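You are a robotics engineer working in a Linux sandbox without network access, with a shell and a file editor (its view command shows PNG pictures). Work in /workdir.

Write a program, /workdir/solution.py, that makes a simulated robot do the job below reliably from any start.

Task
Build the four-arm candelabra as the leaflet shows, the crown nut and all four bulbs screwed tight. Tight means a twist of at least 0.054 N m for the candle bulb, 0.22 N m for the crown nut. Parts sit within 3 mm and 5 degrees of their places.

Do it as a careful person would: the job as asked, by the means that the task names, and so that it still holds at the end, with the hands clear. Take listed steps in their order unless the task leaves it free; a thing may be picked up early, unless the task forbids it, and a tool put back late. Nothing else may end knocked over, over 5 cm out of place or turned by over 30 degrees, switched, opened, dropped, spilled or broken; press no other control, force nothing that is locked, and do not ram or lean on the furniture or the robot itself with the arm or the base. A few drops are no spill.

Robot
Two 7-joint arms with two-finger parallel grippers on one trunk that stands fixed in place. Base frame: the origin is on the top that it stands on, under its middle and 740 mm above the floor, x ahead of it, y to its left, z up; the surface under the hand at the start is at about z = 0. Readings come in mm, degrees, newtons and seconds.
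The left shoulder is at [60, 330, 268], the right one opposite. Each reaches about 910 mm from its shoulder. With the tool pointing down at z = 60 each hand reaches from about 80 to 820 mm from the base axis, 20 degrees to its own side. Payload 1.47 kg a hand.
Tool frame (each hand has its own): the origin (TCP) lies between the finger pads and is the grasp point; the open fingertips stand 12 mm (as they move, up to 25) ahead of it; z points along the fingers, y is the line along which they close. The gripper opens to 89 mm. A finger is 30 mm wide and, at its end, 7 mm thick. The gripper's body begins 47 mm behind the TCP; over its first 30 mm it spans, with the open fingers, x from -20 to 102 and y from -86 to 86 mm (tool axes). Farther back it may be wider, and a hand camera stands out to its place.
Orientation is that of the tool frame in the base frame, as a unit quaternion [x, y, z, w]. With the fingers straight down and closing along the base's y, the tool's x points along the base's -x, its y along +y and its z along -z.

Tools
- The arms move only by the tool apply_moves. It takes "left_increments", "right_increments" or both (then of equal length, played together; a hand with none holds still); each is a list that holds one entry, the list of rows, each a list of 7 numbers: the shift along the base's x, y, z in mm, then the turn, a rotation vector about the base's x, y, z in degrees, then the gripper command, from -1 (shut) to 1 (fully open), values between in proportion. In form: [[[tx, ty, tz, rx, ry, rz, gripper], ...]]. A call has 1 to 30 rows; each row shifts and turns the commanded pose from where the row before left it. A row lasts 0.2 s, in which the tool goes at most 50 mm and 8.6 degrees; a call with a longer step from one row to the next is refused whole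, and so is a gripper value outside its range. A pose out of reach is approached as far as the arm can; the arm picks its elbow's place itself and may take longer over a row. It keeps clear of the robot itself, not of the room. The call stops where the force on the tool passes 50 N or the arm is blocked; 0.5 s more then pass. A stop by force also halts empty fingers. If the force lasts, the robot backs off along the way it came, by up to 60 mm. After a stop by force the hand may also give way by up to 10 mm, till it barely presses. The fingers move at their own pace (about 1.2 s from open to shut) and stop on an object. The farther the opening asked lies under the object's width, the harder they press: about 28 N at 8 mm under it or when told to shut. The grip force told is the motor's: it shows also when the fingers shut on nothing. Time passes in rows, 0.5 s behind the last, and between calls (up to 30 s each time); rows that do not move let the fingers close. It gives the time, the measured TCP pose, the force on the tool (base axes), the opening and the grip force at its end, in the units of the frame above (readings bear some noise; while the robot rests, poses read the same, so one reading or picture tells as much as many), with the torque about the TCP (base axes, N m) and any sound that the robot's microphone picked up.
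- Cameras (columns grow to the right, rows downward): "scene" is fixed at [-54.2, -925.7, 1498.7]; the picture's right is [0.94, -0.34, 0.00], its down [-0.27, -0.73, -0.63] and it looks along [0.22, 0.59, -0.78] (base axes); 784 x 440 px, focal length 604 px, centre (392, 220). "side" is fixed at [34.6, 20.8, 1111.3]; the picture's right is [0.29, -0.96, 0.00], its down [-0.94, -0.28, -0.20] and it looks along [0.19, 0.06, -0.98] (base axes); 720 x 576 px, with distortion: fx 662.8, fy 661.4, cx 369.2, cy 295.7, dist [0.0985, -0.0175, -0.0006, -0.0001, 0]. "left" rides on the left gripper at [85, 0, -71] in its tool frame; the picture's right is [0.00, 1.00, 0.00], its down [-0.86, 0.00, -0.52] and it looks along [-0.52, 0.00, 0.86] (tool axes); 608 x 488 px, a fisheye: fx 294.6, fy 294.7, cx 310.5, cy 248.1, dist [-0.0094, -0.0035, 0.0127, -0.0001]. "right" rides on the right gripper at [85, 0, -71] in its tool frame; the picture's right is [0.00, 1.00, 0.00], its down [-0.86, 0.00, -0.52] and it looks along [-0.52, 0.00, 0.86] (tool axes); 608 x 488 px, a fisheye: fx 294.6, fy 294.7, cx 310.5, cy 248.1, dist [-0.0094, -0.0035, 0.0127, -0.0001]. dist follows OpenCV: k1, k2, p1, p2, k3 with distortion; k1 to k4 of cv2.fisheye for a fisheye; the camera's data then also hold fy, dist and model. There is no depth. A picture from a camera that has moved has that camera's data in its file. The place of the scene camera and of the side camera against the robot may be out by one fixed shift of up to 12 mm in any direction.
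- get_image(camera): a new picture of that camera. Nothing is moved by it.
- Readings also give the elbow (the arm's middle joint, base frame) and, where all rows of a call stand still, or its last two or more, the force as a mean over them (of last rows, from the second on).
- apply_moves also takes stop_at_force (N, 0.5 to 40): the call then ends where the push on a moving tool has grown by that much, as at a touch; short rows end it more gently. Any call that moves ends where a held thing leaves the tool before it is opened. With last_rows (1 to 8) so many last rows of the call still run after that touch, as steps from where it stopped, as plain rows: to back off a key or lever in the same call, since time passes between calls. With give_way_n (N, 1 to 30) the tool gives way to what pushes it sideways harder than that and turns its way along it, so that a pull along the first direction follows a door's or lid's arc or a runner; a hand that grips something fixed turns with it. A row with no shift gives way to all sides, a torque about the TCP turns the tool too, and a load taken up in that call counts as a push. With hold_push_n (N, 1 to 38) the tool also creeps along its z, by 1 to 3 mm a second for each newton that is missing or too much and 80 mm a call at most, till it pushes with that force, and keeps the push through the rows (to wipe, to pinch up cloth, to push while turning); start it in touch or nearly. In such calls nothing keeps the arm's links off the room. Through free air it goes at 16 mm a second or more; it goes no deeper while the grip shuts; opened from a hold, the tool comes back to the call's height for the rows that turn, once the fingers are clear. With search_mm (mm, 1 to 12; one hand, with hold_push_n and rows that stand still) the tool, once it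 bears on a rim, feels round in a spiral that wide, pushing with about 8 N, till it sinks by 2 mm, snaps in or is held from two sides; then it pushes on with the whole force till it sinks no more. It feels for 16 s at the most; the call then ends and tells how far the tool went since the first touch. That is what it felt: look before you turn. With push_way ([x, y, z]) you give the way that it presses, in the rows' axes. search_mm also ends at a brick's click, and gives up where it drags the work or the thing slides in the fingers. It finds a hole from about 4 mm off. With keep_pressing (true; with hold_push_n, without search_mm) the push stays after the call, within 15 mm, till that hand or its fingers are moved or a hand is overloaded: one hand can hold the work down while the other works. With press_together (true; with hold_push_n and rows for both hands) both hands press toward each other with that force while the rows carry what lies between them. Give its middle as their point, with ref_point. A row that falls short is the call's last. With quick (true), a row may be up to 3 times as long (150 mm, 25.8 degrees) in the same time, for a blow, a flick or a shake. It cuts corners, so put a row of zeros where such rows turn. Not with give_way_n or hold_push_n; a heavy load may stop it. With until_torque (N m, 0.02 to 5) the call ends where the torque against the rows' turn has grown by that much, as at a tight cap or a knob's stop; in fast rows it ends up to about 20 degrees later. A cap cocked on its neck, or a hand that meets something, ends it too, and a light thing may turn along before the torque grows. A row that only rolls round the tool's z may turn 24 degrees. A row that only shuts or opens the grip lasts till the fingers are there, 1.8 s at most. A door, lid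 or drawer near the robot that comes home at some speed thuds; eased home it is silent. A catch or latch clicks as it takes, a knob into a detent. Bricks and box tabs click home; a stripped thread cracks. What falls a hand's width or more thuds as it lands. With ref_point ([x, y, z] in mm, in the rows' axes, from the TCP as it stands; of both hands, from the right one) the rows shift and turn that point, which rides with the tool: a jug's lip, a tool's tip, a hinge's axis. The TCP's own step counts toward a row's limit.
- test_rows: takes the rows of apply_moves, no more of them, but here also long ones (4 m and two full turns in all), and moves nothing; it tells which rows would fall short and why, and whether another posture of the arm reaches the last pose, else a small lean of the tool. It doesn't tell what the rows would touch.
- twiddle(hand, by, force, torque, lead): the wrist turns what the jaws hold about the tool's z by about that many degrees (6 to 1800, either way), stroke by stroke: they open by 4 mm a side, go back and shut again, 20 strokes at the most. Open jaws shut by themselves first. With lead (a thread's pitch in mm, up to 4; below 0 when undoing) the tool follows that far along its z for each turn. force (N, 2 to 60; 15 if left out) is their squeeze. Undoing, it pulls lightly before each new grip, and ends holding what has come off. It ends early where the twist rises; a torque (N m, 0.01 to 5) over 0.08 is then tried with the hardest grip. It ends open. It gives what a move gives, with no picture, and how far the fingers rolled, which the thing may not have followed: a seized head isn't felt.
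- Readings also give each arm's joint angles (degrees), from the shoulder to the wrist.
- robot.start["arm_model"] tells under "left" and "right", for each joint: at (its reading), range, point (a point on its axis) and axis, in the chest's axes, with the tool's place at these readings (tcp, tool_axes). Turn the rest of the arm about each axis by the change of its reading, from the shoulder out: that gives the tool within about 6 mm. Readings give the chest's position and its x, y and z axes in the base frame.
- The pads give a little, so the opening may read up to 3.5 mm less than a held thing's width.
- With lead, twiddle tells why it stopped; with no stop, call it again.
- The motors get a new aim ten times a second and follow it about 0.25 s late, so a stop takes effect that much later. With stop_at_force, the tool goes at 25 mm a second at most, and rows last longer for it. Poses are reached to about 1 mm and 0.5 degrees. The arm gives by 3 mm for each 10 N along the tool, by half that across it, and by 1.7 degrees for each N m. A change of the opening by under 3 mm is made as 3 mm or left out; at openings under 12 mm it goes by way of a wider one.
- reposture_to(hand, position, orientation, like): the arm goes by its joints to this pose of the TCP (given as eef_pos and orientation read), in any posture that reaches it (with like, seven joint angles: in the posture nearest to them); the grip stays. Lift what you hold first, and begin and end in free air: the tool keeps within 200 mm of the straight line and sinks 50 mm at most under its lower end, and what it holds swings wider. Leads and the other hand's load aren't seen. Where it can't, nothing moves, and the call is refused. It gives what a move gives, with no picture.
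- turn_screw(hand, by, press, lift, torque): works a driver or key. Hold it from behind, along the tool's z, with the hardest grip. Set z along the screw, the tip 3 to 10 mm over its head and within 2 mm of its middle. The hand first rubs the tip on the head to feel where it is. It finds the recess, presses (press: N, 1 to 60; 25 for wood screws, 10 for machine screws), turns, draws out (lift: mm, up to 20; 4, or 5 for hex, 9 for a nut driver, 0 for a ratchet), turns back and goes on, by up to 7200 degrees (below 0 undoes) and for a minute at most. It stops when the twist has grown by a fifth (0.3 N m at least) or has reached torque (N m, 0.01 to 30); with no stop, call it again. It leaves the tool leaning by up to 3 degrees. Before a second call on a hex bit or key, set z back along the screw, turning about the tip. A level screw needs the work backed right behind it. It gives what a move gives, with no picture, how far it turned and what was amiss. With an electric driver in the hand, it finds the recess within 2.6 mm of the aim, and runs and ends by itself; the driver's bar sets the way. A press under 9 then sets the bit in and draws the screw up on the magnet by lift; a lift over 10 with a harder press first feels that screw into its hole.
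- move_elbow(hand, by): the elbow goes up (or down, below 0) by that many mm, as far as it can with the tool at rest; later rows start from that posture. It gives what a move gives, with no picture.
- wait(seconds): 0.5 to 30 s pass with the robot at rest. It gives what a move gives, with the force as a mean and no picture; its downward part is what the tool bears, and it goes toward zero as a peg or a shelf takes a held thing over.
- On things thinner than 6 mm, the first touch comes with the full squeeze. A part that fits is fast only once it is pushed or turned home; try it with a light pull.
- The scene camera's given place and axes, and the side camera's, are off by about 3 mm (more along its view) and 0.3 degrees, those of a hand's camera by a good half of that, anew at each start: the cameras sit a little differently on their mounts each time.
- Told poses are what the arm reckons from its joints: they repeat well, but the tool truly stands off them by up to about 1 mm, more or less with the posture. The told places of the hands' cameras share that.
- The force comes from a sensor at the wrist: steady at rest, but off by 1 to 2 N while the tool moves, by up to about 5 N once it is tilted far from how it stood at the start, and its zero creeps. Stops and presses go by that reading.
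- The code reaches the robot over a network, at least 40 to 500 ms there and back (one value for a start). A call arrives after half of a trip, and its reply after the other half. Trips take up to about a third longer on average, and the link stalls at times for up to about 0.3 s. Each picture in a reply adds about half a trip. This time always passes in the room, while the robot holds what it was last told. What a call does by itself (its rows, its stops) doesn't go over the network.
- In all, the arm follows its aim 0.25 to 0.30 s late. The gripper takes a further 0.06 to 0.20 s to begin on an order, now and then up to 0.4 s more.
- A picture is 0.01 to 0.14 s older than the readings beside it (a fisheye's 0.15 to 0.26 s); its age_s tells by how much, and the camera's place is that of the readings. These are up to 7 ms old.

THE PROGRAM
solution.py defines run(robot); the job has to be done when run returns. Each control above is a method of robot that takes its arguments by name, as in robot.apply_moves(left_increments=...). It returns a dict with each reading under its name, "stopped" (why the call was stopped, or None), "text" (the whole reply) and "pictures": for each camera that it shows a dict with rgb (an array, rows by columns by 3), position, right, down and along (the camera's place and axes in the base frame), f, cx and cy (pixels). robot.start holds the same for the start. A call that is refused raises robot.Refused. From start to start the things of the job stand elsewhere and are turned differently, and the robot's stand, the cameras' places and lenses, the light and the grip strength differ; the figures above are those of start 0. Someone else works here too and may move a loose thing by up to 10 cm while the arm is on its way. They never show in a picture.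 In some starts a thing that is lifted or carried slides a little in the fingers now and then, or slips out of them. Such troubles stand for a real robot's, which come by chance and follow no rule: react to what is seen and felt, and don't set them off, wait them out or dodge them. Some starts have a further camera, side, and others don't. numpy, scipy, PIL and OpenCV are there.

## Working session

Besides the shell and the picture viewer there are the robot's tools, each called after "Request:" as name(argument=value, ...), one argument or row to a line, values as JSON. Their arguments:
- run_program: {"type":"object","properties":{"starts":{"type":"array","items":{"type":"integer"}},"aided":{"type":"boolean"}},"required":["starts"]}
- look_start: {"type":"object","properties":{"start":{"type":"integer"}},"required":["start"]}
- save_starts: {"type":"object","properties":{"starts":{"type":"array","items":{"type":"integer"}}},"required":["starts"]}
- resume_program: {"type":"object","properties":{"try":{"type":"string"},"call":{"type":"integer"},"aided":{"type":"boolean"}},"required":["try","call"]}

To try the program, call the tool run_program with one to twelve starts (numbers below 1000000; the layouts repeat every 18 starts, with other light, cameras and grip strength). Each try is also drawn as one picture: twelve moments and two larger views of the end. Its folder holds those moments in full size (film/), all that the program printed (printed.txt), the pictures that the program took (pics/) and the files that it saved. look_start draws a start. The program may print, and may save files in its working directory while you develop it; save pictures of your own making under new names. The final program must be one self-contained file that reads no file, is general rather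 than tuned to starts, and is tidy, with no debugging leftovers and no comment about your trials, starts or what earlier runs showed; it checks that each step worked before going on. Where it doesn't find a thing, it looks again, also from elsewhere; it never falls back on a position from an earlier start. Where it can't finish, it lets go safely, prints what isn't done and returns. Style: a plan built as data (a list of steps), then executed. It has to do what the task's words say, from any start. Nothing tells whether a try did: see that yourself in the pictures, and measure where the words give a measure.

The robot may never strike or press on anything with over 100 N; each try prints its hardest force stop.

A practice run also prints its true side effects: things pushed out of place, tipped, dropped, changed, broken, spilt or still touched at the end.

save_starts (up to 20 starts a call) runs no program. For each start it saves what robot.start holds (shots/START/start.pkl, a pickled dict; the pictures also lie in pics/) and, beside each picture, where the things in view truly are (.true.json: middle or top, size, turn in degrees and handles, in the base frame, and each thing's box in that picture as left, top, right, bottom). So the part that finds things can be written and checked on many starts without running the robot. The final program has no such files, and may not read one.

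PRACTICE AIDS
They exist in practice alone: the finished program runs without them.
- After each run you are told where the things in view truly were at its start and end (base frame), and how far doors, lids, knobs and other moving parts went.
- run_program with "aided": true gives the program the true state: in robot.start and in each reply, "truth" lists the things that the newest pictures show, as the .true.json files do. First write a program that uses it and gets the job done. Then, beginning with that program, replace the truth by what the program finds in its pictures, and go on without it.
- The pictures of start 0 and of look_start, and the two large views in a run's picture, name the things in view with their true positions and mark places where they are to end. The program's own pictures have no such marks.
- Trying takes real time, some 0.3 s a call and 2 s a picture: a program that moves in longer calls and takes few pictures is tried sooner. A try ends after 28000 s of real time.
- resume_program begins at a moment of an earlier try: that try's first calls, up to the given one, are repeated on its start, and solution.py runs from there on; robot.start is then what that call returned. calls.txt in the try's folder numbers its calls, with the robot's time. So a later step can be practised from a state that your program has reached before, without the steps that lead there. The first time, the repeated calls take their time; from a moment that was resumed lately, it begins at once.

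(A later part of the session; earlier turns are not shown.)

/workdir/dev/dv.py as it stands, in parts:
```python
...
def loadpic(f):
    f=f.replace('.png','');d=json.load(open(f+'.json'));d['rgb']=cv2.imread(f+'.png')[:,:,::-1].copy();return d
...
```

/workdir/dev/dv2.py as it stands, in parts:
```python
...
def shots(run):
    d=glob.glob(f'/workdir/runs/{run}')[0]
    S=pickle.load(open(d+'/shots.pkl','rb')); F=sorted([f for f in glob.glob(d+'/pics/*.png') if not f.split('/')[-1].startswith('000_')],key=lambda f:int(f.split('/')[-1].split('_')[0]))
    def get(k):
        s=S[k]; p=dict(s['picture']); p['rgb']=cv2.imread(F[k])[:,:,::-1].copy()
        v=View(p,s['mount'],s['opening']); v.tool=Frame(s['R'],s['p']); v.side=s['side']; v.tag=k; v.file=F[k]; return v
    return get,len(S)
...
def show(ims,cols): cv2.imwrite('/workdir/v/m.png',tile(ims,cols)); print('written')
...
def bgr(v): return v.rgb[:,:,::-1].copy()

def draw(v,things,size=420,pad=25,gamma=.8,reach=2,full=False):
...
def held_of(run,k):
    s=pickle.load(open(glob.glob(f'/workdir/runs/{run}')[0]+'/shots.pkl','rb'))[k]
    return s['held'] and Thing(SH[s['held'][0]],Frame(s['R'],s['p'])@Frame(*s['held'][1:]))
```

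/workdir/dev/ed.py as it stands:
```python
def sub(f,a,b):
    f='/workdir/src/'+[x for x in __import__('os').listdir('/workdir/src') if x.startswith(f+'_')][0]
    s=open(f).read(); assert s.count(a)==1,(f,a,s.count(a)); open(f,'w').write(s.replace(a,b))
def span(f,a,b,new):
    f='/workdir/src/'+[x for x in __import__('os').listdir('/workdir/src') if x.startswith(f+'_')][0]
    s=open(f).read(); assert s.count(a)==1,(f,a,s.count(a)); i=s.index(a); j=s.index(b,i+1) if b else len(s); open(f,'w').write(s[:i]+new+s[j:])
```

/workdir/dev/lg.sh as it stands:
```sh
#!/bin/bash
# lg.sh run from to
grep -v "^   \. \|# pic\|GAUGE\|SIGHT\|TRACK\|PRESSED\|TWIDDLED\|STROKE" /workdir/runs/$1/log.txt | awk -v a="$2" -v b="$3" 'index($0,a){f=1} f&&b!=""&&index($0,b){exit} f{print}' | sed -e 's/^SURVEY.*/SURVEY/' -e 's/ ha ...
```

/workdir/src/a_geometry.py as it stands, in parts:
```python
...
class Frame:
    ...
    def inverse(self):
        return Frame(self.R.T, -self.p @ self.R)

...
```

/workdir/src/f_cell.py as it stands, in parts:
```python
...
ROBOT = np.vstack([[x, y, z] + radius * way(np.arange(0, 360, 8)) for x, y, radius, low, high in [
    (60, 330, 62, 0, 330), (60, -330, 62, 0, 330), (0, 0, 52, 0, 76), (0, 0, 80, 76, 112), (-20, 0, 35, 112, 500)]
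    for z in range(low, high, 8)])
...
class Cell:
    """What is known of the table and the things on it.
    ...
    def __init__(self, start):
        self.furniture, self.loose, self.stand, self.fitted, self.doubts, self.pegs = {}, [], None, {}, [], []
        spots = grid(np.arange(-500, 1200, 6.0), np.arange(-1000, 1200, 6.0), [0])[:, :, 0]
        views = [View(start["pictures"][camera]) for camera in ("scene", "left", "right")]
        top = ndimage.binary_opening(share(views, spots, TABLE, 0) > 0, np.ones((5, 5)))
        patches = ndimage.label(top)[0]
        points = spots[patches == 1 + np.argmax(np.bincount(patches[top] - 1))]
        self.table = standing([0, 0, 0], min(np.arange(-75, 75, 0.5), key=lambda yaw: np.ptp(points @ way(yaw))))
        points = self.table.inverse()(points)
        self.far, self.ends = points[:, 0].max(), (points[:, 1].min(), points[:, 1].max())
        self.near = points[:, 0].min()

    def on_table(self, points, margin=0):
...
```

View /workdir/v/m.png

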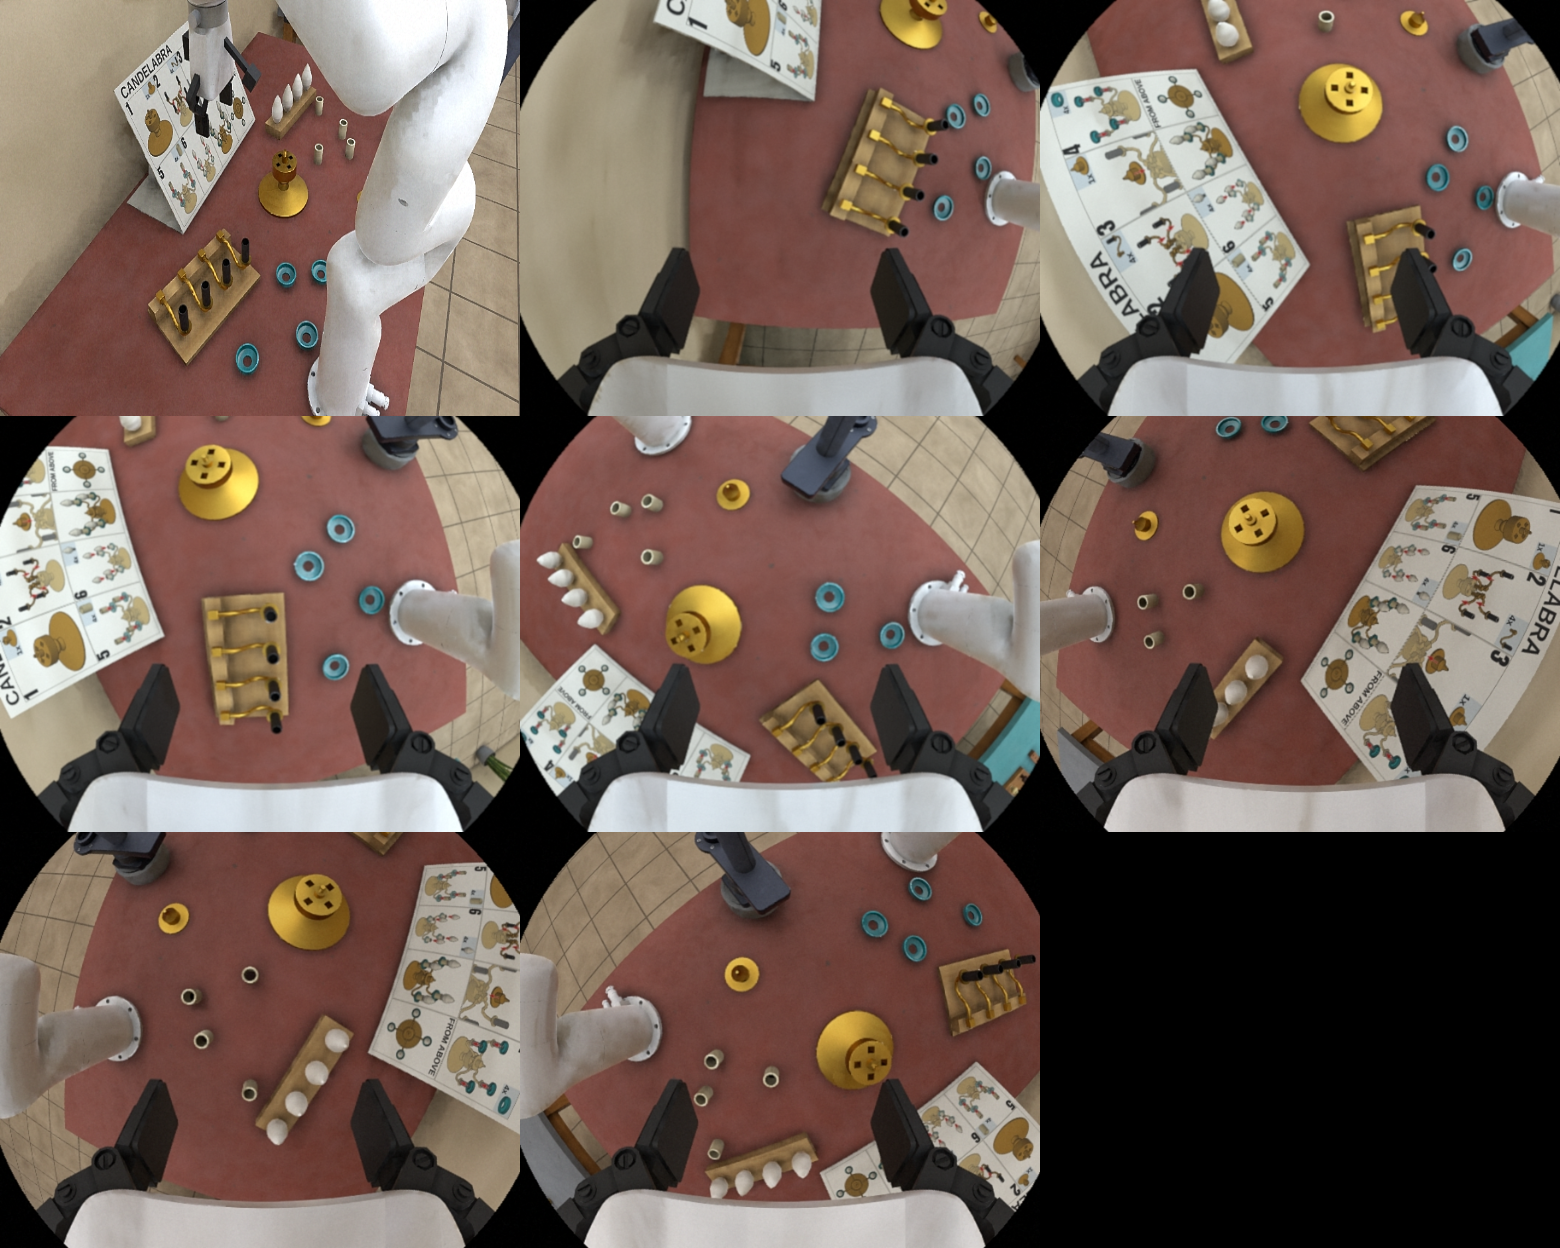

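Request:
save_starts(
  starts=[9019,9016,9025,9021],
)

```text
shots/9019: start.pkl, pics/000_scene.true.json, pics/000_right.true.json, pics/000_left.true.json, pics/000_side.true.json
shots/9016: start.pkl, pics/000_scene.true.json, pics/000_right.true.json, pics/000_left.true.json, pics/000_side.true.json
shots/9025: start.pkl, pics/000_scene.true.json, pics/000_right.true.json, pics/000_left.true.json, pics/000_side.true.json
shots/9021: start.pkl, pics/000_scene.true.json, pics/000_right.true.json, pics/000_left.true.json, pics/000_side.true.json
```

```bash
cd /workdir/dev; ls ../shots | tr '\n' ' '; cat > x5.py <<'E'
from dv2 import *
import os
def start_of(run):
    P={}
    for cam in ('scene','left','right'): P[cam]=loadpic(f'{run}/pics/000_{cam}.png')
    return dict(pictures=P)
if __name__=='__main__':
  for run in sorted(glob.glob('/workdir/runs/03[2378]_*'),key=lambda r:int(r.split('start')[1])%18):
    c=Cell(start_of(run)); s=int(run.split('start')[1])
    print(s,s%18,'yaw %.1f near %.0f far %.0f ends %.0f %.0f'%(c.table.yaw,c.near,c.far,*c.ends))
E
python3 x5.py
```

```text
0 1 10 100 1001 11 12 13 14 15 16 17 2 2345 3 31337 4 424242 5 500003 6 7 77777 8 9 9016 9019 9021 9025 918273 9000 0 yaw -0.5 near -68 far 723 ends -541 763
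3600 0 yaw 0.5 near -54 far 730 ends -556 747
7200 0 yaw 0.0 near -68 far 730 ends -544 746
3601 1 yaw 0.5 near 115 far 736 ends -664 638
9019 1 yaw 0.0 near 124 far 730 ends -646 650
3602 2 yaw 0.0 near 100 far 724 ends -652 644
3603 3 yaw 0.0 near -104 far 682 ends -598 698
9021 3 yaw 0.0 near -116 far 682 ends -616 692
3604 4 yaw 0.5 near -121 far 675 ends -608 705
9023 5 yaw 0.0 near -62 far 730 ends -652 644
7205 5 yaw 0.0 near -68 far 724 ends -652 650
3605 5 yaw 0.5 near -59 far 724 ends -656 640
3606 6 yaw 0.0 near -62 far 730 ends -556 740
9006 6 yaw 0.5 near -59 far 730 ends -561 743
7207 7 yaw 0.0 near 58 far 724 ends -646 650
9025 7 yaw 0.0 near 64 far 724 ends -652 650
3607 7 yaw 0.0 near -20 far 724 ends -652 650
3608 8 yaw 0.0 near -68 far 724 ends -550 746
9009 9 yaw 0.0 near -110 far 676 ends -598 698
3609 9 yaw 1.5 near -40 far 685 ends -609 693
9010 10 yaw 0.0 near -56 far 730 ends -550 746
3610 10 yaw 0.0 near -56 far 724 ends -544 752
9010 10 yaw 0.0 near -56 far 730 ends -550 746
9011 11 yaw 0.0 near -50 far 742 ends -562 746
3611 11 yaw 0.5 near -65 far 729 ends -568 747
9011 11 yaw 0.0 near -50 far 742 ends -562 746
9012 12 yaw 0.0 near -56 far 730 ends -646 644
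3612 12 yaw 0.0 near -62 far 724 ends -652 638
9031 13 yaw 0.0 near -122 far 676 ends -598 692
3613 13 yaw 0.0 near -122 far 676 ends -604 698
3614 14 yaw -45.0 near -279 far 528 ends -221 1078
9014 14 yaw -44.5 near -269 far 536 ends -247 1045
3615 15 yaw 0.0 near -68 far 724 ends -550 752
9016 16 yaw 0.0 near -122 far 676 ends -604 698
9016 16 yaw 0.0 near -122 far 676 ends -604 698
3616 16 yaw 0.0 near -116 far 676 ends -604 698
3617 17 yaw 0.0 near -62 far 724 ends -652 638
```

```bash
cd /workdir/dev; python3 - <<'E'
from ed import *
sub('f','''        points = self.table.inverse()(points)
        self.far, self.ends = points[:, 0].max(), (points[:, 1].min(), points[:, 1].max())
        self.near = points[:, 0].min()
''','''        points = self.table.inverse()(np.vstack([points, ROBOT[ROBOT[:, 2] == 0]]))
        self.near, self.far = points[:, 0].min(), points[:, 0].max()
        self.ends = points[:, 1].min(), points[:, 1].max()
''')
E
python3 x5.py | awk '{printf "%s ", $6}'; echo; cd ..;  dev/lg.sh 038_start9016 "STEP set on drip cup 1 0" "STEP set on sleeve 1" 170 | head -70;  grep -h "SURVEY" runs/038_start9016/log.txt | sed -n '1p;3p' | cut -c1-1400
```

```text
-68 -54 -68 -52 -52 -52 -104 -116 -121 -62 -68 -59 -62 -59 -52 -52 -52 -68 -110 -52 -56 -56 -56 -52 -65 -52 -56 -62 -122 -122 -279 -269 -68 -122 -122 -116 -62 
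STEP set on drip cup 1 0
TAKE drip cup left [118.2 179.8   7. ] [118.2 179.3  28.8  89.9   0.  -15. ] 
   MEASURE 0.87 [119.  179.5   0. ] [ 0.   0.  -0.1]
   MEASURE 0.87 [119.  179.5   0. ] [0. 0. 0.]
SET drip cup 0 [389.6 -34.2 131.4  22.1   0.  -14.8]
DROPPED drip cup [431.9 -16.8 196.6]
FAILED set on drip cup 1 the drip cup slipped out of the fingers
SURVEY
STEP set on drip cup 1 1
TAKE drip cup left [196.8 261.9   7. ] [197.2 261.7  28.8 150.   -0.  -15. ] 
   MEASURE 0.85 [196.7 260.9   0. ] [0.  0.  0.7]
   MEASURE 0.79 [196.9 260.5   0. ] [0.  0.  0.7]
SET drip cup 0 [389.5 -33.4 131.8  -7.7  -0.4 -15. ]
   TOUCH [ 0.5 -0.6  1.2]
   STAYED drip cup 0.72 0.82 [ 1.5 -0.2 -0.2]
STEP set on drip cup 2 0
TAKE drip cup left [200.  381.3   7. ] [200.4 381.4  28.8 195.   -0.  -15. ] 
   MEASURE 0.8 [200.4 380.5   0. ] [0.  0.  0.1]
   MEASURE 0.84 [200.4 380.1   0. ] [0.  0.  0.2]
SET drip cup 1 [330.7 107.3 131.8  67.2  -0.1 -15.1]
   TOUCH [ 0.3  0.1 24.8]
   STAYED drip cup 0.75 0.78 [ 1.2 -0.2  0.6]
STEP set on drip cup 3 0
TAKE drip cup left [115.4 451.2   7. ] [115.9 452.1  30.1 239.9   0.  -25. ] 
   MEASURE 0.88 [115.5 450.6   0. ] [0. 0. 0.]
   MEASURE 0.83 [115.8 450.4   0. ] [ 0.   0.  -0.2]
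SET drip cup 2 [191.1  49.3 132.9 172.4   0.4 -25.1]
   TOUCH [ 0.3 -0.3  0.8]
   STAYED drip cup 0.7 0.59 [1.1 0.7 0.3]
STEP set on drip cup 4 0
FAILED set on drip cup 4 no drip cup is in reach
SURVEY
STEP set on drip cup 4 1
FAILED set on drip cup 4 no drip cup is in reach
SURVEY
STEP set on drip cup 4 2
FAILED set on drip cup 4 no drip cup is in reach
SURVEY
STEP set on drip cup 4 3
FAILED set on drip cup 4 no drip cup is in reach
SURVEY
STEP set on drip cup 4 4
FAILED set on drip cup 4 no drip cup is in reach
SURVEY
STEP set on drip cup 4 5
FAILED set on drip cup 4 no drip cup is in reach
GAVE UP set on drip cup 4
SURVEY [('leaflet', array([530. , -20. , 134.7]), 3), ('arm rack', array([346., 367.,  23.]), 12), ('bulb rack', array([ 360., -277.,   14.]), -6), ('stand', array([290. ,   8. ,  53.8]), -23), ('arm', array([353.4, 275.6,  54.8]), -170), ('arm', array([332.7, 393.9,  54.9]), -170), ('arm', array([342.9, 334.6,  55. ]), -170), ('arm', array([322.5, 452.7,  55.2]), -170), ('crown nut', array([ 162.7, -139.3,   23. ]), 0), ('drip cup', array([196.2, 260.9,   7. ]), 0), ('drip cup', array([118.2, 179.8,   7. ]), 0), ('drip cup', array([114.8, 450.6,   7. ]), 0), ('drip cup', array([199.6, 380.3,   7. ]), 0), ('sleeve', array([ 224.3, -277.6,   19.1]), 0), ('sleeve', array([ 273.2, -142. ,   19.1]), 0), ('sleeve', array([ 221.7, -228.7,   19.1]), 0), ('sleeve', array([ 223.9, -172.7,   19.1]), 0), ('bulb', array([ 358.5, -304. ,   51. ]), 1), ('bulb', array([ 369.1, -184.5,   51. ]), 0), ('bulb', array([ 353.2, -363.7,   51. ]), 0), ('bulb', array([ 363.7, -244.1,   51. ]), 0)]
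SURVEY [('leaflet', array([530. , -30. , 134.7]), 3), ('arm rack', array([339., 367.,  23.]), 12), ('bulb rack', array([ 360., -270.,   14.]), -6), ('stand', array([289.4,   8.3,  53.8]), -23), ('arm', array([263. , -55. , 103.5]), -113), ('arm', array([315.8,  71.7, 103.5]), 67), ('arm', array([226. ,  34.7, 103.5]), 157), ('arm', array([352.8, -18. , 103.5]), -23), ('crown nut', array([289.4,   8.3, 120.5]), -23), ('drip cup', array([390. , -33.6, 109.8]), -23), ('drip cup', array([331.3, 109. , 109.8]), 67), ('drip cup', array([188.8,  50.3, 109.8]), 157), ('sleeve', array([ 224.5, -278.1,   19.1]), 0), ('sleeve', array([ 273.1, -142.3,   19.1]), 1), ('sleeve', array([ 221.8, -229.3,   19.1]), 0), ('sleeve', array([ 223.8, -172.9,   19.1]), 0), ('bulb', array([ 358.7, -304.5,   51. ]), 1), ('bulb', array([ 369.1, -184.7,   51. ]), 0), ('bulb', array([ 353.6, -364.1,   51. ]), 0), ('bulb', array([ 363.9, -244.8,   51. ]), 0), ('drip cup', array([430.9, -47.2,   7. ]), 0)]
```

```bash
cd /workdir; dev/lg.sh 038_start9025 "STEP set on sleeve 3 0" "STEP set on sleeve 4 2" 170 | head -60;  dev/lg.sh 038_start9025 "STEP set in bulb 1 0" "STEP set in bulb 4 3" 170 | grep -v STAYED | head -120
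```

```text
STEP set on sleeve 3 0
TAKE sleeve right [ 345.  -313.2   19.1] [ 345.  -313.2   42.3 -315.4    0.     0. ] 
   MEASURE 0.87 [ 345.4 -312.9    0. ] [ 0.   0.  -0.3]
   MEASURE 0.91 [ 345.2 -313.1    0. ] [ 0.   0.  -0.2]
SET sleeve 0 [ 410.7   70.6  149.7 -262.1    0.3    0.7]
DROPPED sleeve [ 417.5 -200.4  196.9]
FAILED set on sleeve 3 the sleeve slipped out of the fingers
   STAYED sleeve 0.27 0.02 [ 0.3 -2.3  0.3]
   STAYED sleeve 0.27 0.02 [-2.2 -2.1  1. ]
   TRACES sleeve [1 1 1 1 0]
SURVEY
   STAYED sleeve 0.35 0.02 [ 2.  -2.1  1. ]
   STAYED sleeve 0.37 0.0 [-2.7 -1.1  0.6]
   TRACES sleeve [3 2 1 1 1 0]
SURVEY
   STAYED sleeve 0.38 0.04 [ 0.  -3.1  1.3]
   STAYED sleeve 0.43 0.0 [ 0.1 -2.8  0.5]
   TRACES sleeve [3 3 1 1 1 0]
SURVEY
STEP set on sleeve 3 1
TAKE sleeve right [ 210.8 -282.8   19.1] [ 211.7 -282.6   42.6 -166.9   -0.   -15. ] 
   MEASURE 0.82 [ 211.3 -282.7    0. ] [ 0.   0.  -1.9]
   MEASURE 0.8 [ 211.3 -282.8    0. ] [ 0.   0.  -2.1]
   SLID 0.64 [-0.2 -0.  -3.1] [ 0.1 -0.4 -0. ]
SET sleeve 0 [ 411.    70.6  147.  -141.5   -0.   -14.7]
   TOUCH [ 0.2 -0.3  0.2]
   STAYED sleeve 0.85 0.87 [1.1 0.3 0.1]
STEP set on sleeve 4 0
FAILED set on sleeve 4 no sleeve was found
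   STAYED sleeve 0.32 0.01 [-3.  -0.8  0.2]
   TRACES sleeve [3 1 1 0]
SURVEY
   STAYED sleeve 0.39 0.01 [-3.6 -0.3  2. ]
   TRACES sleeve [1 1 1 1 1 0]
SURVEY
   STAYED sleeve 0.35 0.0 [-3.1 -0.7  0.4]
   TRACES sleeve [3 2 1 1 0]
SURVEY
STEP set on sleeve 4 1
FAILED set on sleeve 4 no sleeve was found
   STAYED sleeve 0.28 0.0 [ 2.3  0.8 -1.6]
   TRACES sleeve [6 2 1 1 1 1 1 1]
SURVEY
   STAYED sleeve 0.29 0.01 [-3.2  0.5  0.7]
   TRACES sleeve [1 1 1 1 1 0]
SURVEY
   STAYED sleeve 0.34 0.01 [-3.4 -0.8  1.6]
   TRACES sleeve [1 1 0]
SURVEY
STEP set in bulb 1 0
TAKE bulb right [ 416.4 -205.9   51. ] [ 416.1 -206.3   65.7 -224.6   -1.9   -1.5] 
   MEASURE 0.7 [ 416.9 -203.9    8. ] [ 1.8 -0.6  0. ]
   MEASURE 0.63 [ 416.4 -203.5    8. ] [ 2.4  0.4 -0.1]
FAILED set in bulb 1 the fingers met something on their way in
SURVEY
STEP set in bulb 1 1
TAKE bulb right [ 417.1 -205.4   51. ] [ 417.2 -205.4   65.7  -45.2   -0.4    1.4] 
   MEASURE 0.56 [ 415.2 -204.9    8. ] [ 0.8  2.1 -0.3]
   MEASURE 0.53 [ 414.8 -204.8    8. ] [ 1.2  3.  -0.1]
FAILED set in bulb 1 the fingers met something on their way in
SURVEY
STEP set in bulb 1 2
TAKE bulb right [ 417.1 -205.7   50.9] [ 417.8 -206.    65.6 -285.7    3.    -1.4] 
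   MEASURE 0.75 [ 415.1 -204.1    8. ] [ 1.4  2.7 -0.9]
   MEASURE 0.58 [ 415.5 -203.9    8. ] [ 1.6  2.1 -1.1]
   SLID 0.65 [-2.2 -0.3  3.8] [ 0.  1. -0.]
SET bulb 3 [391.4 -82.9 193.7  -6.5   0.   -1.5]
   TOUCH [ 1.9  0.9 11.2]
STEP screw bulb 1 tight 0
   FIRMED -3.81 [-0.4 -0.  63.4] 0.03 stopped in row 10 (right hand): the torque grew by the amount asked; the commanded pose is now the measured one
STEP set in bulb 2 0
TAKE bulb right [ 444.4 -324.1   51. ] [ 444.4 -324.1   65.7 -283.6    0.     0.2] 
   MEASURE 0.88 [ 444.5 -323.9    8. ] [-0.4  0.2  1.1]
   MEASURE 0.79 [ 444.8 -324.     8. ] [-0.   0.   1.2]
SET bulb 2 [239.  -64.5 187.3   8.4  -0.3   0.7]
   TOUCH [-1.  -0.5  8.6]
STEP screw bulb 2 tight 0
   FIRMED -4.63 [-0.  -0.3 59. ] 0.08 stopped in row 11 (right hand): the torque grew by the amount asked; the commanded pose is now the measured one
STEP set in bulb 3 0
TAKE bulb right [ 430.6 -265.9   51. ] [ 430.5 -266.    65.7 -227.3   -0.4   -0.1] 
   MEASURE 0.9 [ 431.1 -265.5    8. ] [-0.2 -0.1 -2.7]
   MEASURE 0.72 [ 430.7 -265.2    8. ] [ 0.2  0.1 -3.1]
DROPPED bulb [ 430.8 -265.3  145.9]
FAILED set in bulb 3 the bulb slipped out of the fingers
   TRACES bulb [222  34   2   1   1   1   0]
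   LOCATE bulb 0.89 [ 353.8 -291.7   17.5] 94.15 -0.46
SURVEY
STEP set in bulb 3 1
TAKE bulb right [ 458.9 -382.7   51. ] [ 458.8 -382.7   65.7  -72.2    0.2    0. ] 
   MEASURE 0.92 [ 458.5 -381.9    8. ] [0.3 0.1 3. ]
   MEASURE 0.8 [ 458.5 -382.6    8. ] [-0.1 -0.1  2.9]
SET bulb 1 [257.5  87.8 187.3  23.3   0.7   0.3]
   TOUCH [-1.1 -0.2  8.8]
STEP screw bulb 3 tight 0
   FIRMED -2.39 [ 0.5  0.6 57.9] 0.06 stopped in row 7 (right hand): the torque grew by the amount asked; the commanded pose is now the measured one
STEP set in bulb 4 0
TAKE bulb right [ 353.8 -291.7   18. ] [ 352.7 -292.    31.6 -167.9   -0.     4.1] 
   MEASURE 0.94 [ 395.9 -281.9   21.1] [ 58.7 -76.8 -38.4]
   MEASURE 0.85 [ 396.1 -282.2   20.9] [ 58.4 -76.7 -38.6]
DROPPED bulb [ 189.1 -549.7  143.8]
FAILED set in bulb 4 the bulb slipped out of the fingers
   TRACES bulb [235  39   1   1   1   0]
   LOCATE bulb 0.84 [ 267.1 -425.7   18. ] 93.1 0.16
SURVEY
STEP set in bulb 4 1
TAKE bulb right [ 267.1 -425.7   17.9] [ 264.9 -429.6   32.8 -299.1   -0.   -38.1] 
   MEASURE 0.91 [ 287.9 -389.4   19.8] [  79.6   86.9 -109.8]
   MEASURE 0.93 [ 287.4 -389.5   19.7] [  79.4   87.  -109.7]
   SLID 0.46 [-0.9  0.1  8. ] [ 0.  28.4  0. ]
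SET bulb 0 [423.   65.2 187.5 -21.4   0.1  26.5]
   TOUCH [0.5 0.7 3.5]
FAILED set in bulb 4 the bulb did not stay on its seat
   TRACES bulb [20  2  2  1  1  1  0]
   LOCATE bulb 0.39 [ 496.1 -142.    22. ] 151.42 -16.45
   LOCATE bulb 0.33 [ 486.2 -142.3   22.8] 24.61 -17.52
SURVEY
   TRACES bulb [9 4 1 0]
   LOCATE bulb 0.45 [ 491.2 -143.1   22.4] 33.67 -15.34
   LOCATE bulb 0.36 [ 498.5 -143.    25.4] 30.73 -13.16
SURVEY
   TRACES bulb [31  3  2  1  0]
   LOCATE bulb 0.5 [ 488.9 -142.1   36.2] 19.05 -5.42
   LOCATE bulb 0.3 [ 493.9 -139.5   18.6] 12.5 -23.73
SURVEY
STEP set in bulb 4 2
FAILED set in bulb 4 no bulb was found
   TRACES bulb [16  4  1  0]
   LOCATE bulb 0.39 [ 490.7 -142.3   23.9] 34.38 -13.59
   LOCATE bulb 0.34 [ 486.7 -141.5   24.2] 157.52 -16.15
SURVEY
   TRACES bulb [14  2  1  1  1  0]
   LOCATE bulb 0.4 [ 492.8 -143.3   19.3] 151.13 -19.23
   LOCATE bulb 0.34 [ 486.  -142.    22.8] 21.33 -18.26
SURVEY
   TRACES bulb [12  3  0]
   LOCATE bulb 0.46 [ 490.9 -143.    22.5] 33.62 -15.17
   LOCATE bulb 0.36 [ 486.6 -141.9   20.8] 157.06 -19.45
SURVEY
```

```bash
cd /workdir; grep -n "SET bulb 0" -A32 runs/038_start9025/log.txt | cut -c1-260 | head -50; grep -n "SET bulb" -A28 runs/038_start9011/log.txt | awk '/did not stay/{print NR}' ; dev/lg.sh 038_start9011 "STEP set in bulb 4 0" "" 170 | head -40;  dev/lg.sh 038_start9019 "STEP set in bulb 4 0" "" 170 | grep -v "crown\|SURVEY" | head -40
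```

```text
3403:SET bulb 0 [423.   65.2 187.5 -21.4   0.1  26.5]
3404-   . 5480.6 r apply [ 232.8 -490.   256.1 -298.5    0.2  -37.5] F [ 0.8 -2.6  1. ] Mz 0.2 w 34.8 j [-44 -34 -22 144  18  89  54]  
3405-   . 5481.6 r repos [ 233.  -490.   255.6 -298.7    0.2  -37.4] F [ 0.8 -2.1  1.2] Mz 0.18 w 34.8 j [-46 -34 -21 144  19  89  53] {'position': [232.7817168333636, -489.70372735620765, 255.48204990421246], 'like': [np.float64(-70.89846371516477), -15, 0, 1
3406-   . 5483.2 r repos [ 330.6 -460.6  255.9 -243.1    0.   -24.5] F [ 1.8 -0.8  0.2] Mz 0.07 w 34.8 j [-16 -17 -16 128   8  89  30] {'position': [330.3897555621056, -461.07906402678566, 255.48204990421246], 'like': [np.float64(-35.10326424685835), -15, 0, 1
3407-   . 5485.6 r repos [ 420.3 -387.5  255.3 -187.7   -0.1  -12. ] F [ 1.5 -0.2  0.4] Mz 0.0 w 34.8 j [ -9 -11   0 123   0  81  -1] {'position': [421.19748263325675, -387.04023190837296, 255.48204990421246], 'like': [np.float64(-8.77487568887831), -15, 0, 13
3408-   . 5487.3 r repos [ 486.  -270.2  255.  -132.2    0.3    0.7] F [ 0.8 -0.3  0.5] Mz 0.01 w 34.8 j [  9  -9  -1 122   0  66 -40] {'position': [486.7355737451163, -270.6470699364848, 255.48204990421246], 'like': [np.float64(7.617233760140195), -15, 0, 130
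3409-   . 5490.1 r repos [ 510.7 -121.8  255.1  -77.     0.2   13.6] F [ 1.2 -0.7  0.7] Mz 0.03 w 34.8 j [ 17   3   2 110  15  66 -90] {'position': [510.2066884456785, -121.8510347095752, 255.48204990421246], 'like': [np.float64(18.064297472462673), -15, 0, 13
3410-   . 5491.9 r repos [479.3  43.4 255.3 -21.3   0.   26.7] F [ 2.1 -0.2  0.1] Mz 0.03 w 34.8 j [  12   34   31   72    7   92 -119] {'position': [478.8983925673068, 43.35554481703326, 255.48204990421246], 'like': [np.float64(32.54877021546974), -15, 0, 130
3411-   . 5493.6 r apply [479.2  43.2 255.2 -21.4   0.   26.7] F [ 2.2 -0.3  0.3] Mz 0.04 w 34.8 j [  12   34   31   72    7   91 -119]  
3412-   # pic 471
3413-   GAUGE 471 bulb 0.7 [-0.1 -0.1 -0. ] [ 0. -0.  0.]
3414-   TRACK 0.86 [-0.8 -0.   0. ] 0.1
3415-   SIGHT 0.89 [0.6 0.7 0. ]
3416-   . 5497.3 r apply [423.1  65.1 225.8 -21.3   0.4  26.2] F [ 2.  -0.3  0.3] Mz 0.02 w 34.8 j [  12   26   33   89   10   80 -118]  
3417-   # pic 472
3418-   GAUGE 472 bulb 0.84 [-0.1 -0.  -0. ] [ 0. -0.  0.]
3419-   SIGHT 0.9 [0.5 0.7 0. ]
3420-   . 5500.8 r apply [422.1  65.7 207.1 -21.3   0.4  26.2] F [ 1.9 -0.2  0.2] Mz 0.02 w 34.8 j [  12   27   33   91   10   78 -119]  
3421-   . 5504.4 r apply [423.   66.3 191.1 -21.3   0.4  26.2] F [ 2.5 -0.1  0.7] Mz 0.04 w 34.8 j [  12   28   32   92    9   76 -119] {'stop_at_force': 2.5} 
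3422-   TOUCH [0.5 0.7 3.5]
3423-   . 5505.8 r apply [422.8  65.9 191.4 -21.3   0.4  26.7] F [1.9 0.  0.5] Mz 0.03 w 55.3 j [  12   28   33   92   10   76 -119]  
3424-   . 5507.2 r apply [431.2  62.3 208.6 -21.3   0.4  26.7] F [ 2.  -0.2  0.6] Mz 0.03 w 55.3 j [  12   28   32   89   10   79 -119]  
3425-   . 5508.8 r apply [448.   55.4 244.9 -21.6  -0.   26.6] F [ 2.  -0.2  0.3] Mz 0.03 w 55.3 j [  12   29   32   81    8   86 -118]  
3426-   # pic 473
3427-   STAYED bulb 0.27 0.33 [ 0.3  0.8 -0.3]
3428-FAILED set in bulb 4 the bulb did not stay on its seat
3429-   . 5510.8 r apply [447.9  55.4 244.7 -21.6  -0.   26.6] F [ 1.9 -0.3  0.3] Mz 0.02 w 88.7 j [  12   29   32   81    8   86 -118]  
3430-   . 5512.5 r apply [447.8  55.2 329.7 -21.6  -0.   26.6] F [ 1.9 -0.4  0.7] Mz 0.01 w 88.7 j [  13   30   33   66    8  100 -114]  
3431-   . 5513.5 r repos [447.8  55.5 329.8 -21.6  -0.   26.6] F [1.9 0.  0.9] Mz 0.03 w 88.7 j [  13   30   33   66    8  100 -114] {'position': [447.7906034768376, 55.656962153033476, 330.0], 'like': [np.float64(35.11652518283325), -15, 0, 130, 0, 70, -113.7
3432-   . 5515.7 r repos [503.6 -74.  330.2 -55.5   0.2  25.7] F [ 1.9 -0.6  0.6] Mz 0.07 w 88.7 j [  -4   11   25   90   20   86 -106] {'position': [503.7342512008347, -75.19139644191904, 330.0], 'like': [np.float64(18.296801329233332), -15, 0, 130, 0, 70, -9
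3433-   . 5518.3 r repos [ 521.  -206.6  330.2  -89.4    0.2   24.7] F [ 1.5 -1.2  0.7] Mz 0.09 w 88.7 j [ 20  -4 -16 108  24  76 -92] {'position': [520.4556288388724, -207.55558532293486, 330.0], 'like': [np.float64(2.408199013655764), -15, 0, 130, 0, 70, -75
3434-   . 5519.7 r repos [ 501.1 -330.6  329.5 -123.9   -0.    24. ] F [ 1.2 -1.4  1.2] Mz 0.14 w 88.7 j [  5 -17 -13 122  20  65 -71] {'position': [501.21115361296387, -330.6301853057709, 330.0], 'like': [np.float64(-12.164768554848349), -15, 0, 130, 0, 70, -
3435-   . 5521.2 r repos [ 451.8 -435.3  330.3 -157.7    0.1   22.7] F [ 0.4 -1.2  1.4] Mz 0.1 w 88.7 j [ -8 -28 -12 133  11  58 -46] {'position': [452.0200357674233, -435.43806025323835, 330.0], 'like': [np.float64(-25.001416116012386), -15, 0, 130, 0, 70, -3
STEP set in bulb 4 0
TAKE bulb right [ 395.5 -110.5   20.4] [ 385.7 -111.1   34.3 -176.4   -0.    57.8] 
   MEASURE 0.92 [ 435.1 -107.2   37. ] [-137.1  -33.7   92.7]
   MEASURE 0.92 [ 435.  -107.1   37.5] [-137.7  -33.7   91.8]
SET bulb 1 [ 412.2  206.1  175.6 -217.7   -0.   -55. ]
   TOUCH [ 0.1 -0.1 13.8]
   STAYED bulb 0.32 0.56 [-0.2  0.4  0.9]
FAILED set in bulb 4 the bulb did not stay on its seat
   STAYED bulb 0.91 0.88 [ 0.3 -0.   5.6]
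   TRACES bulb [3 2 1 1 1 1 0]
SURVEY
STEP set in bulb 4 1
STEP screw bulb 4 tight 0
   FIRMED -4.69 [-0.2  1.4 58.3] 0.02 stopped in row 11 (left hand): the torque grew by the amount asked; the commanded pose is now the measured one
   STAYED bulb 0.87 0.68 [1.4 1.4 0.5]
STEP take the hands clear 0
STEP set in bulb 4 0
TAKE bulb right [ 507.9 -228.3   19.3] [ 509.6 -229.1   33.   -23.7   -0.    17.2] 
   MEASURE 0.84 [ 469.3 -211.8   32.1] [111.5  35.7  64. ]
   MEASURE 0.78 [ 469.6 -211.7   32.1] [111.5  35.7  64.1]
FAILED set in bulb 4 the bulb had to be laid down for a better hold
   STAYED bulb 0.34 0.27 [0.3 1.2 2.9]
   TRACES bulb [277   1   1   1   0]
   LOCATE bulb 0.82 [ 281.  -499.    16.8] 91.61 -1.11
STEP set in bulb 4 1
TAKE bulb right [ 281.  -499.    17.9] [ 286.2 -493.7   33.1 -314.4   -0.    56.6] 
   MEASURE 0.79 [ 250.9 -529.4   19.1] [-58.2  70.8   9.1]
   MEASURE 0.86 [ 250.4 -529.    17.8] [-56.7  69.9   8.6]
   SLID 0.74 [-0.7  0.1  0. ] [0.3 4.7 0. ]
SET bulb 1 [375.9  83.6 178.8 -15.9   0.2 -39.5]
   TOUCH [0.4 0.  7.8]
   STAYED bulb 0.43 0.97 [ 1.1  0.5 -0. ]
FAILED set in bulb 4 the bulb did not stay on its seat
   STAYED bulb 0.88 0.84 [2.5 0.7 2.5]
   TRACES bulb [2 1 1 1 1 0]
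STEP set in bulb 4 2
STEP screw bulb 4 tight 0
   FIRMED -5.09 [ 0.1  0.4 56.4] 0.0 stopped in row 13 (right hand): the torque grew by the amount asked; the commanded pose is now the measured one
   STAYED bulb 0.89 0.69 [ 2.9 -0.1 -2.6]
STEP take the hands clear 0
```

```bash
cd /workdir; for f in runs/0{22,27,28,29,30,31,32,33,37,38}_*/log.txt; do awk -v f=$f '/DROPPED/{d=1} /^STEP/{d=0} /FAILED.*slipped out/{ if(!d) print f, $0 }' $f; done | sed 's/runs.//; s/.log.txt//' ; ls -d runs/0{22,27,28,29,30,31,32,33,37,38}_* | wc -l
```

```text
022_start10 FAILED set on drip cup 1 the drip cup slipped out of the fingers
030_start14 FAILED set in arm 4 the arm slipped out of the fingers
031_start14 FAILED set in arm 4 the arm slipped out of the fingers
031_start14 FAILED set in arm 4 the arm slipped out of the fingers
031_start7 FAILED set in arm 4 the arm slipped out of the fingers
032_start3600 FAILED set in arm 2 the arm slipped out of the fingers
032_start3600 FAILED set in arm 2 the arm slipped out of the fingers
032_start3609 FAILED set on drip cup 3 the drip cup slipped out of the fingers
033_start3613 FAILED set in arm 2 the arm slipped out of the fingers
033_start3613 FAILED set in arm 3 the arm slipped out of the fingers
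033_start7205 FAILED set on drip cup 3 the drip cup slipped out of the fingers
037_start9009 FAILED set on drip cup 2 the drip cup slipped out of the fingers
037_start9012 FAILED set on drip cup 1 the drip cup slipped out of the fingers
037_start9014 FAILED set in arm 4 the arm slipped out of the fingers
037_start9014 FAILED set on drip cup 3 the drip cup slipped out of the fingers
038_start9011 FAILED set in arm 4 the arm slipped out of the fingers
038_start9011 FAILED set in arm 4 the arm slipped out of the fingers
038_start9011 FAILED set on the crown nut the crown nut slipped out of the fingers
038_start9025 FAILED set in arm 4 the arm slipped out of the fingers
76
```

```bash
cd /workdir/dev; cat > x4.py <<'E'
from dv2 import *
run='038_start9025'; get,n=shots(run)
ims=[]
for k in (469,470,471,472,473):
    v=get(k); t=held_of(run,k)
    ims.append(draw(v,[t],size=480,pad=60) if t else cv2.resize(bgr(v),(480,480)))
ims.append(cv2.resize(bgr(get(477)),(480,480)))
show(ims,3)
E
python3 x4.py
```

```text
written
```

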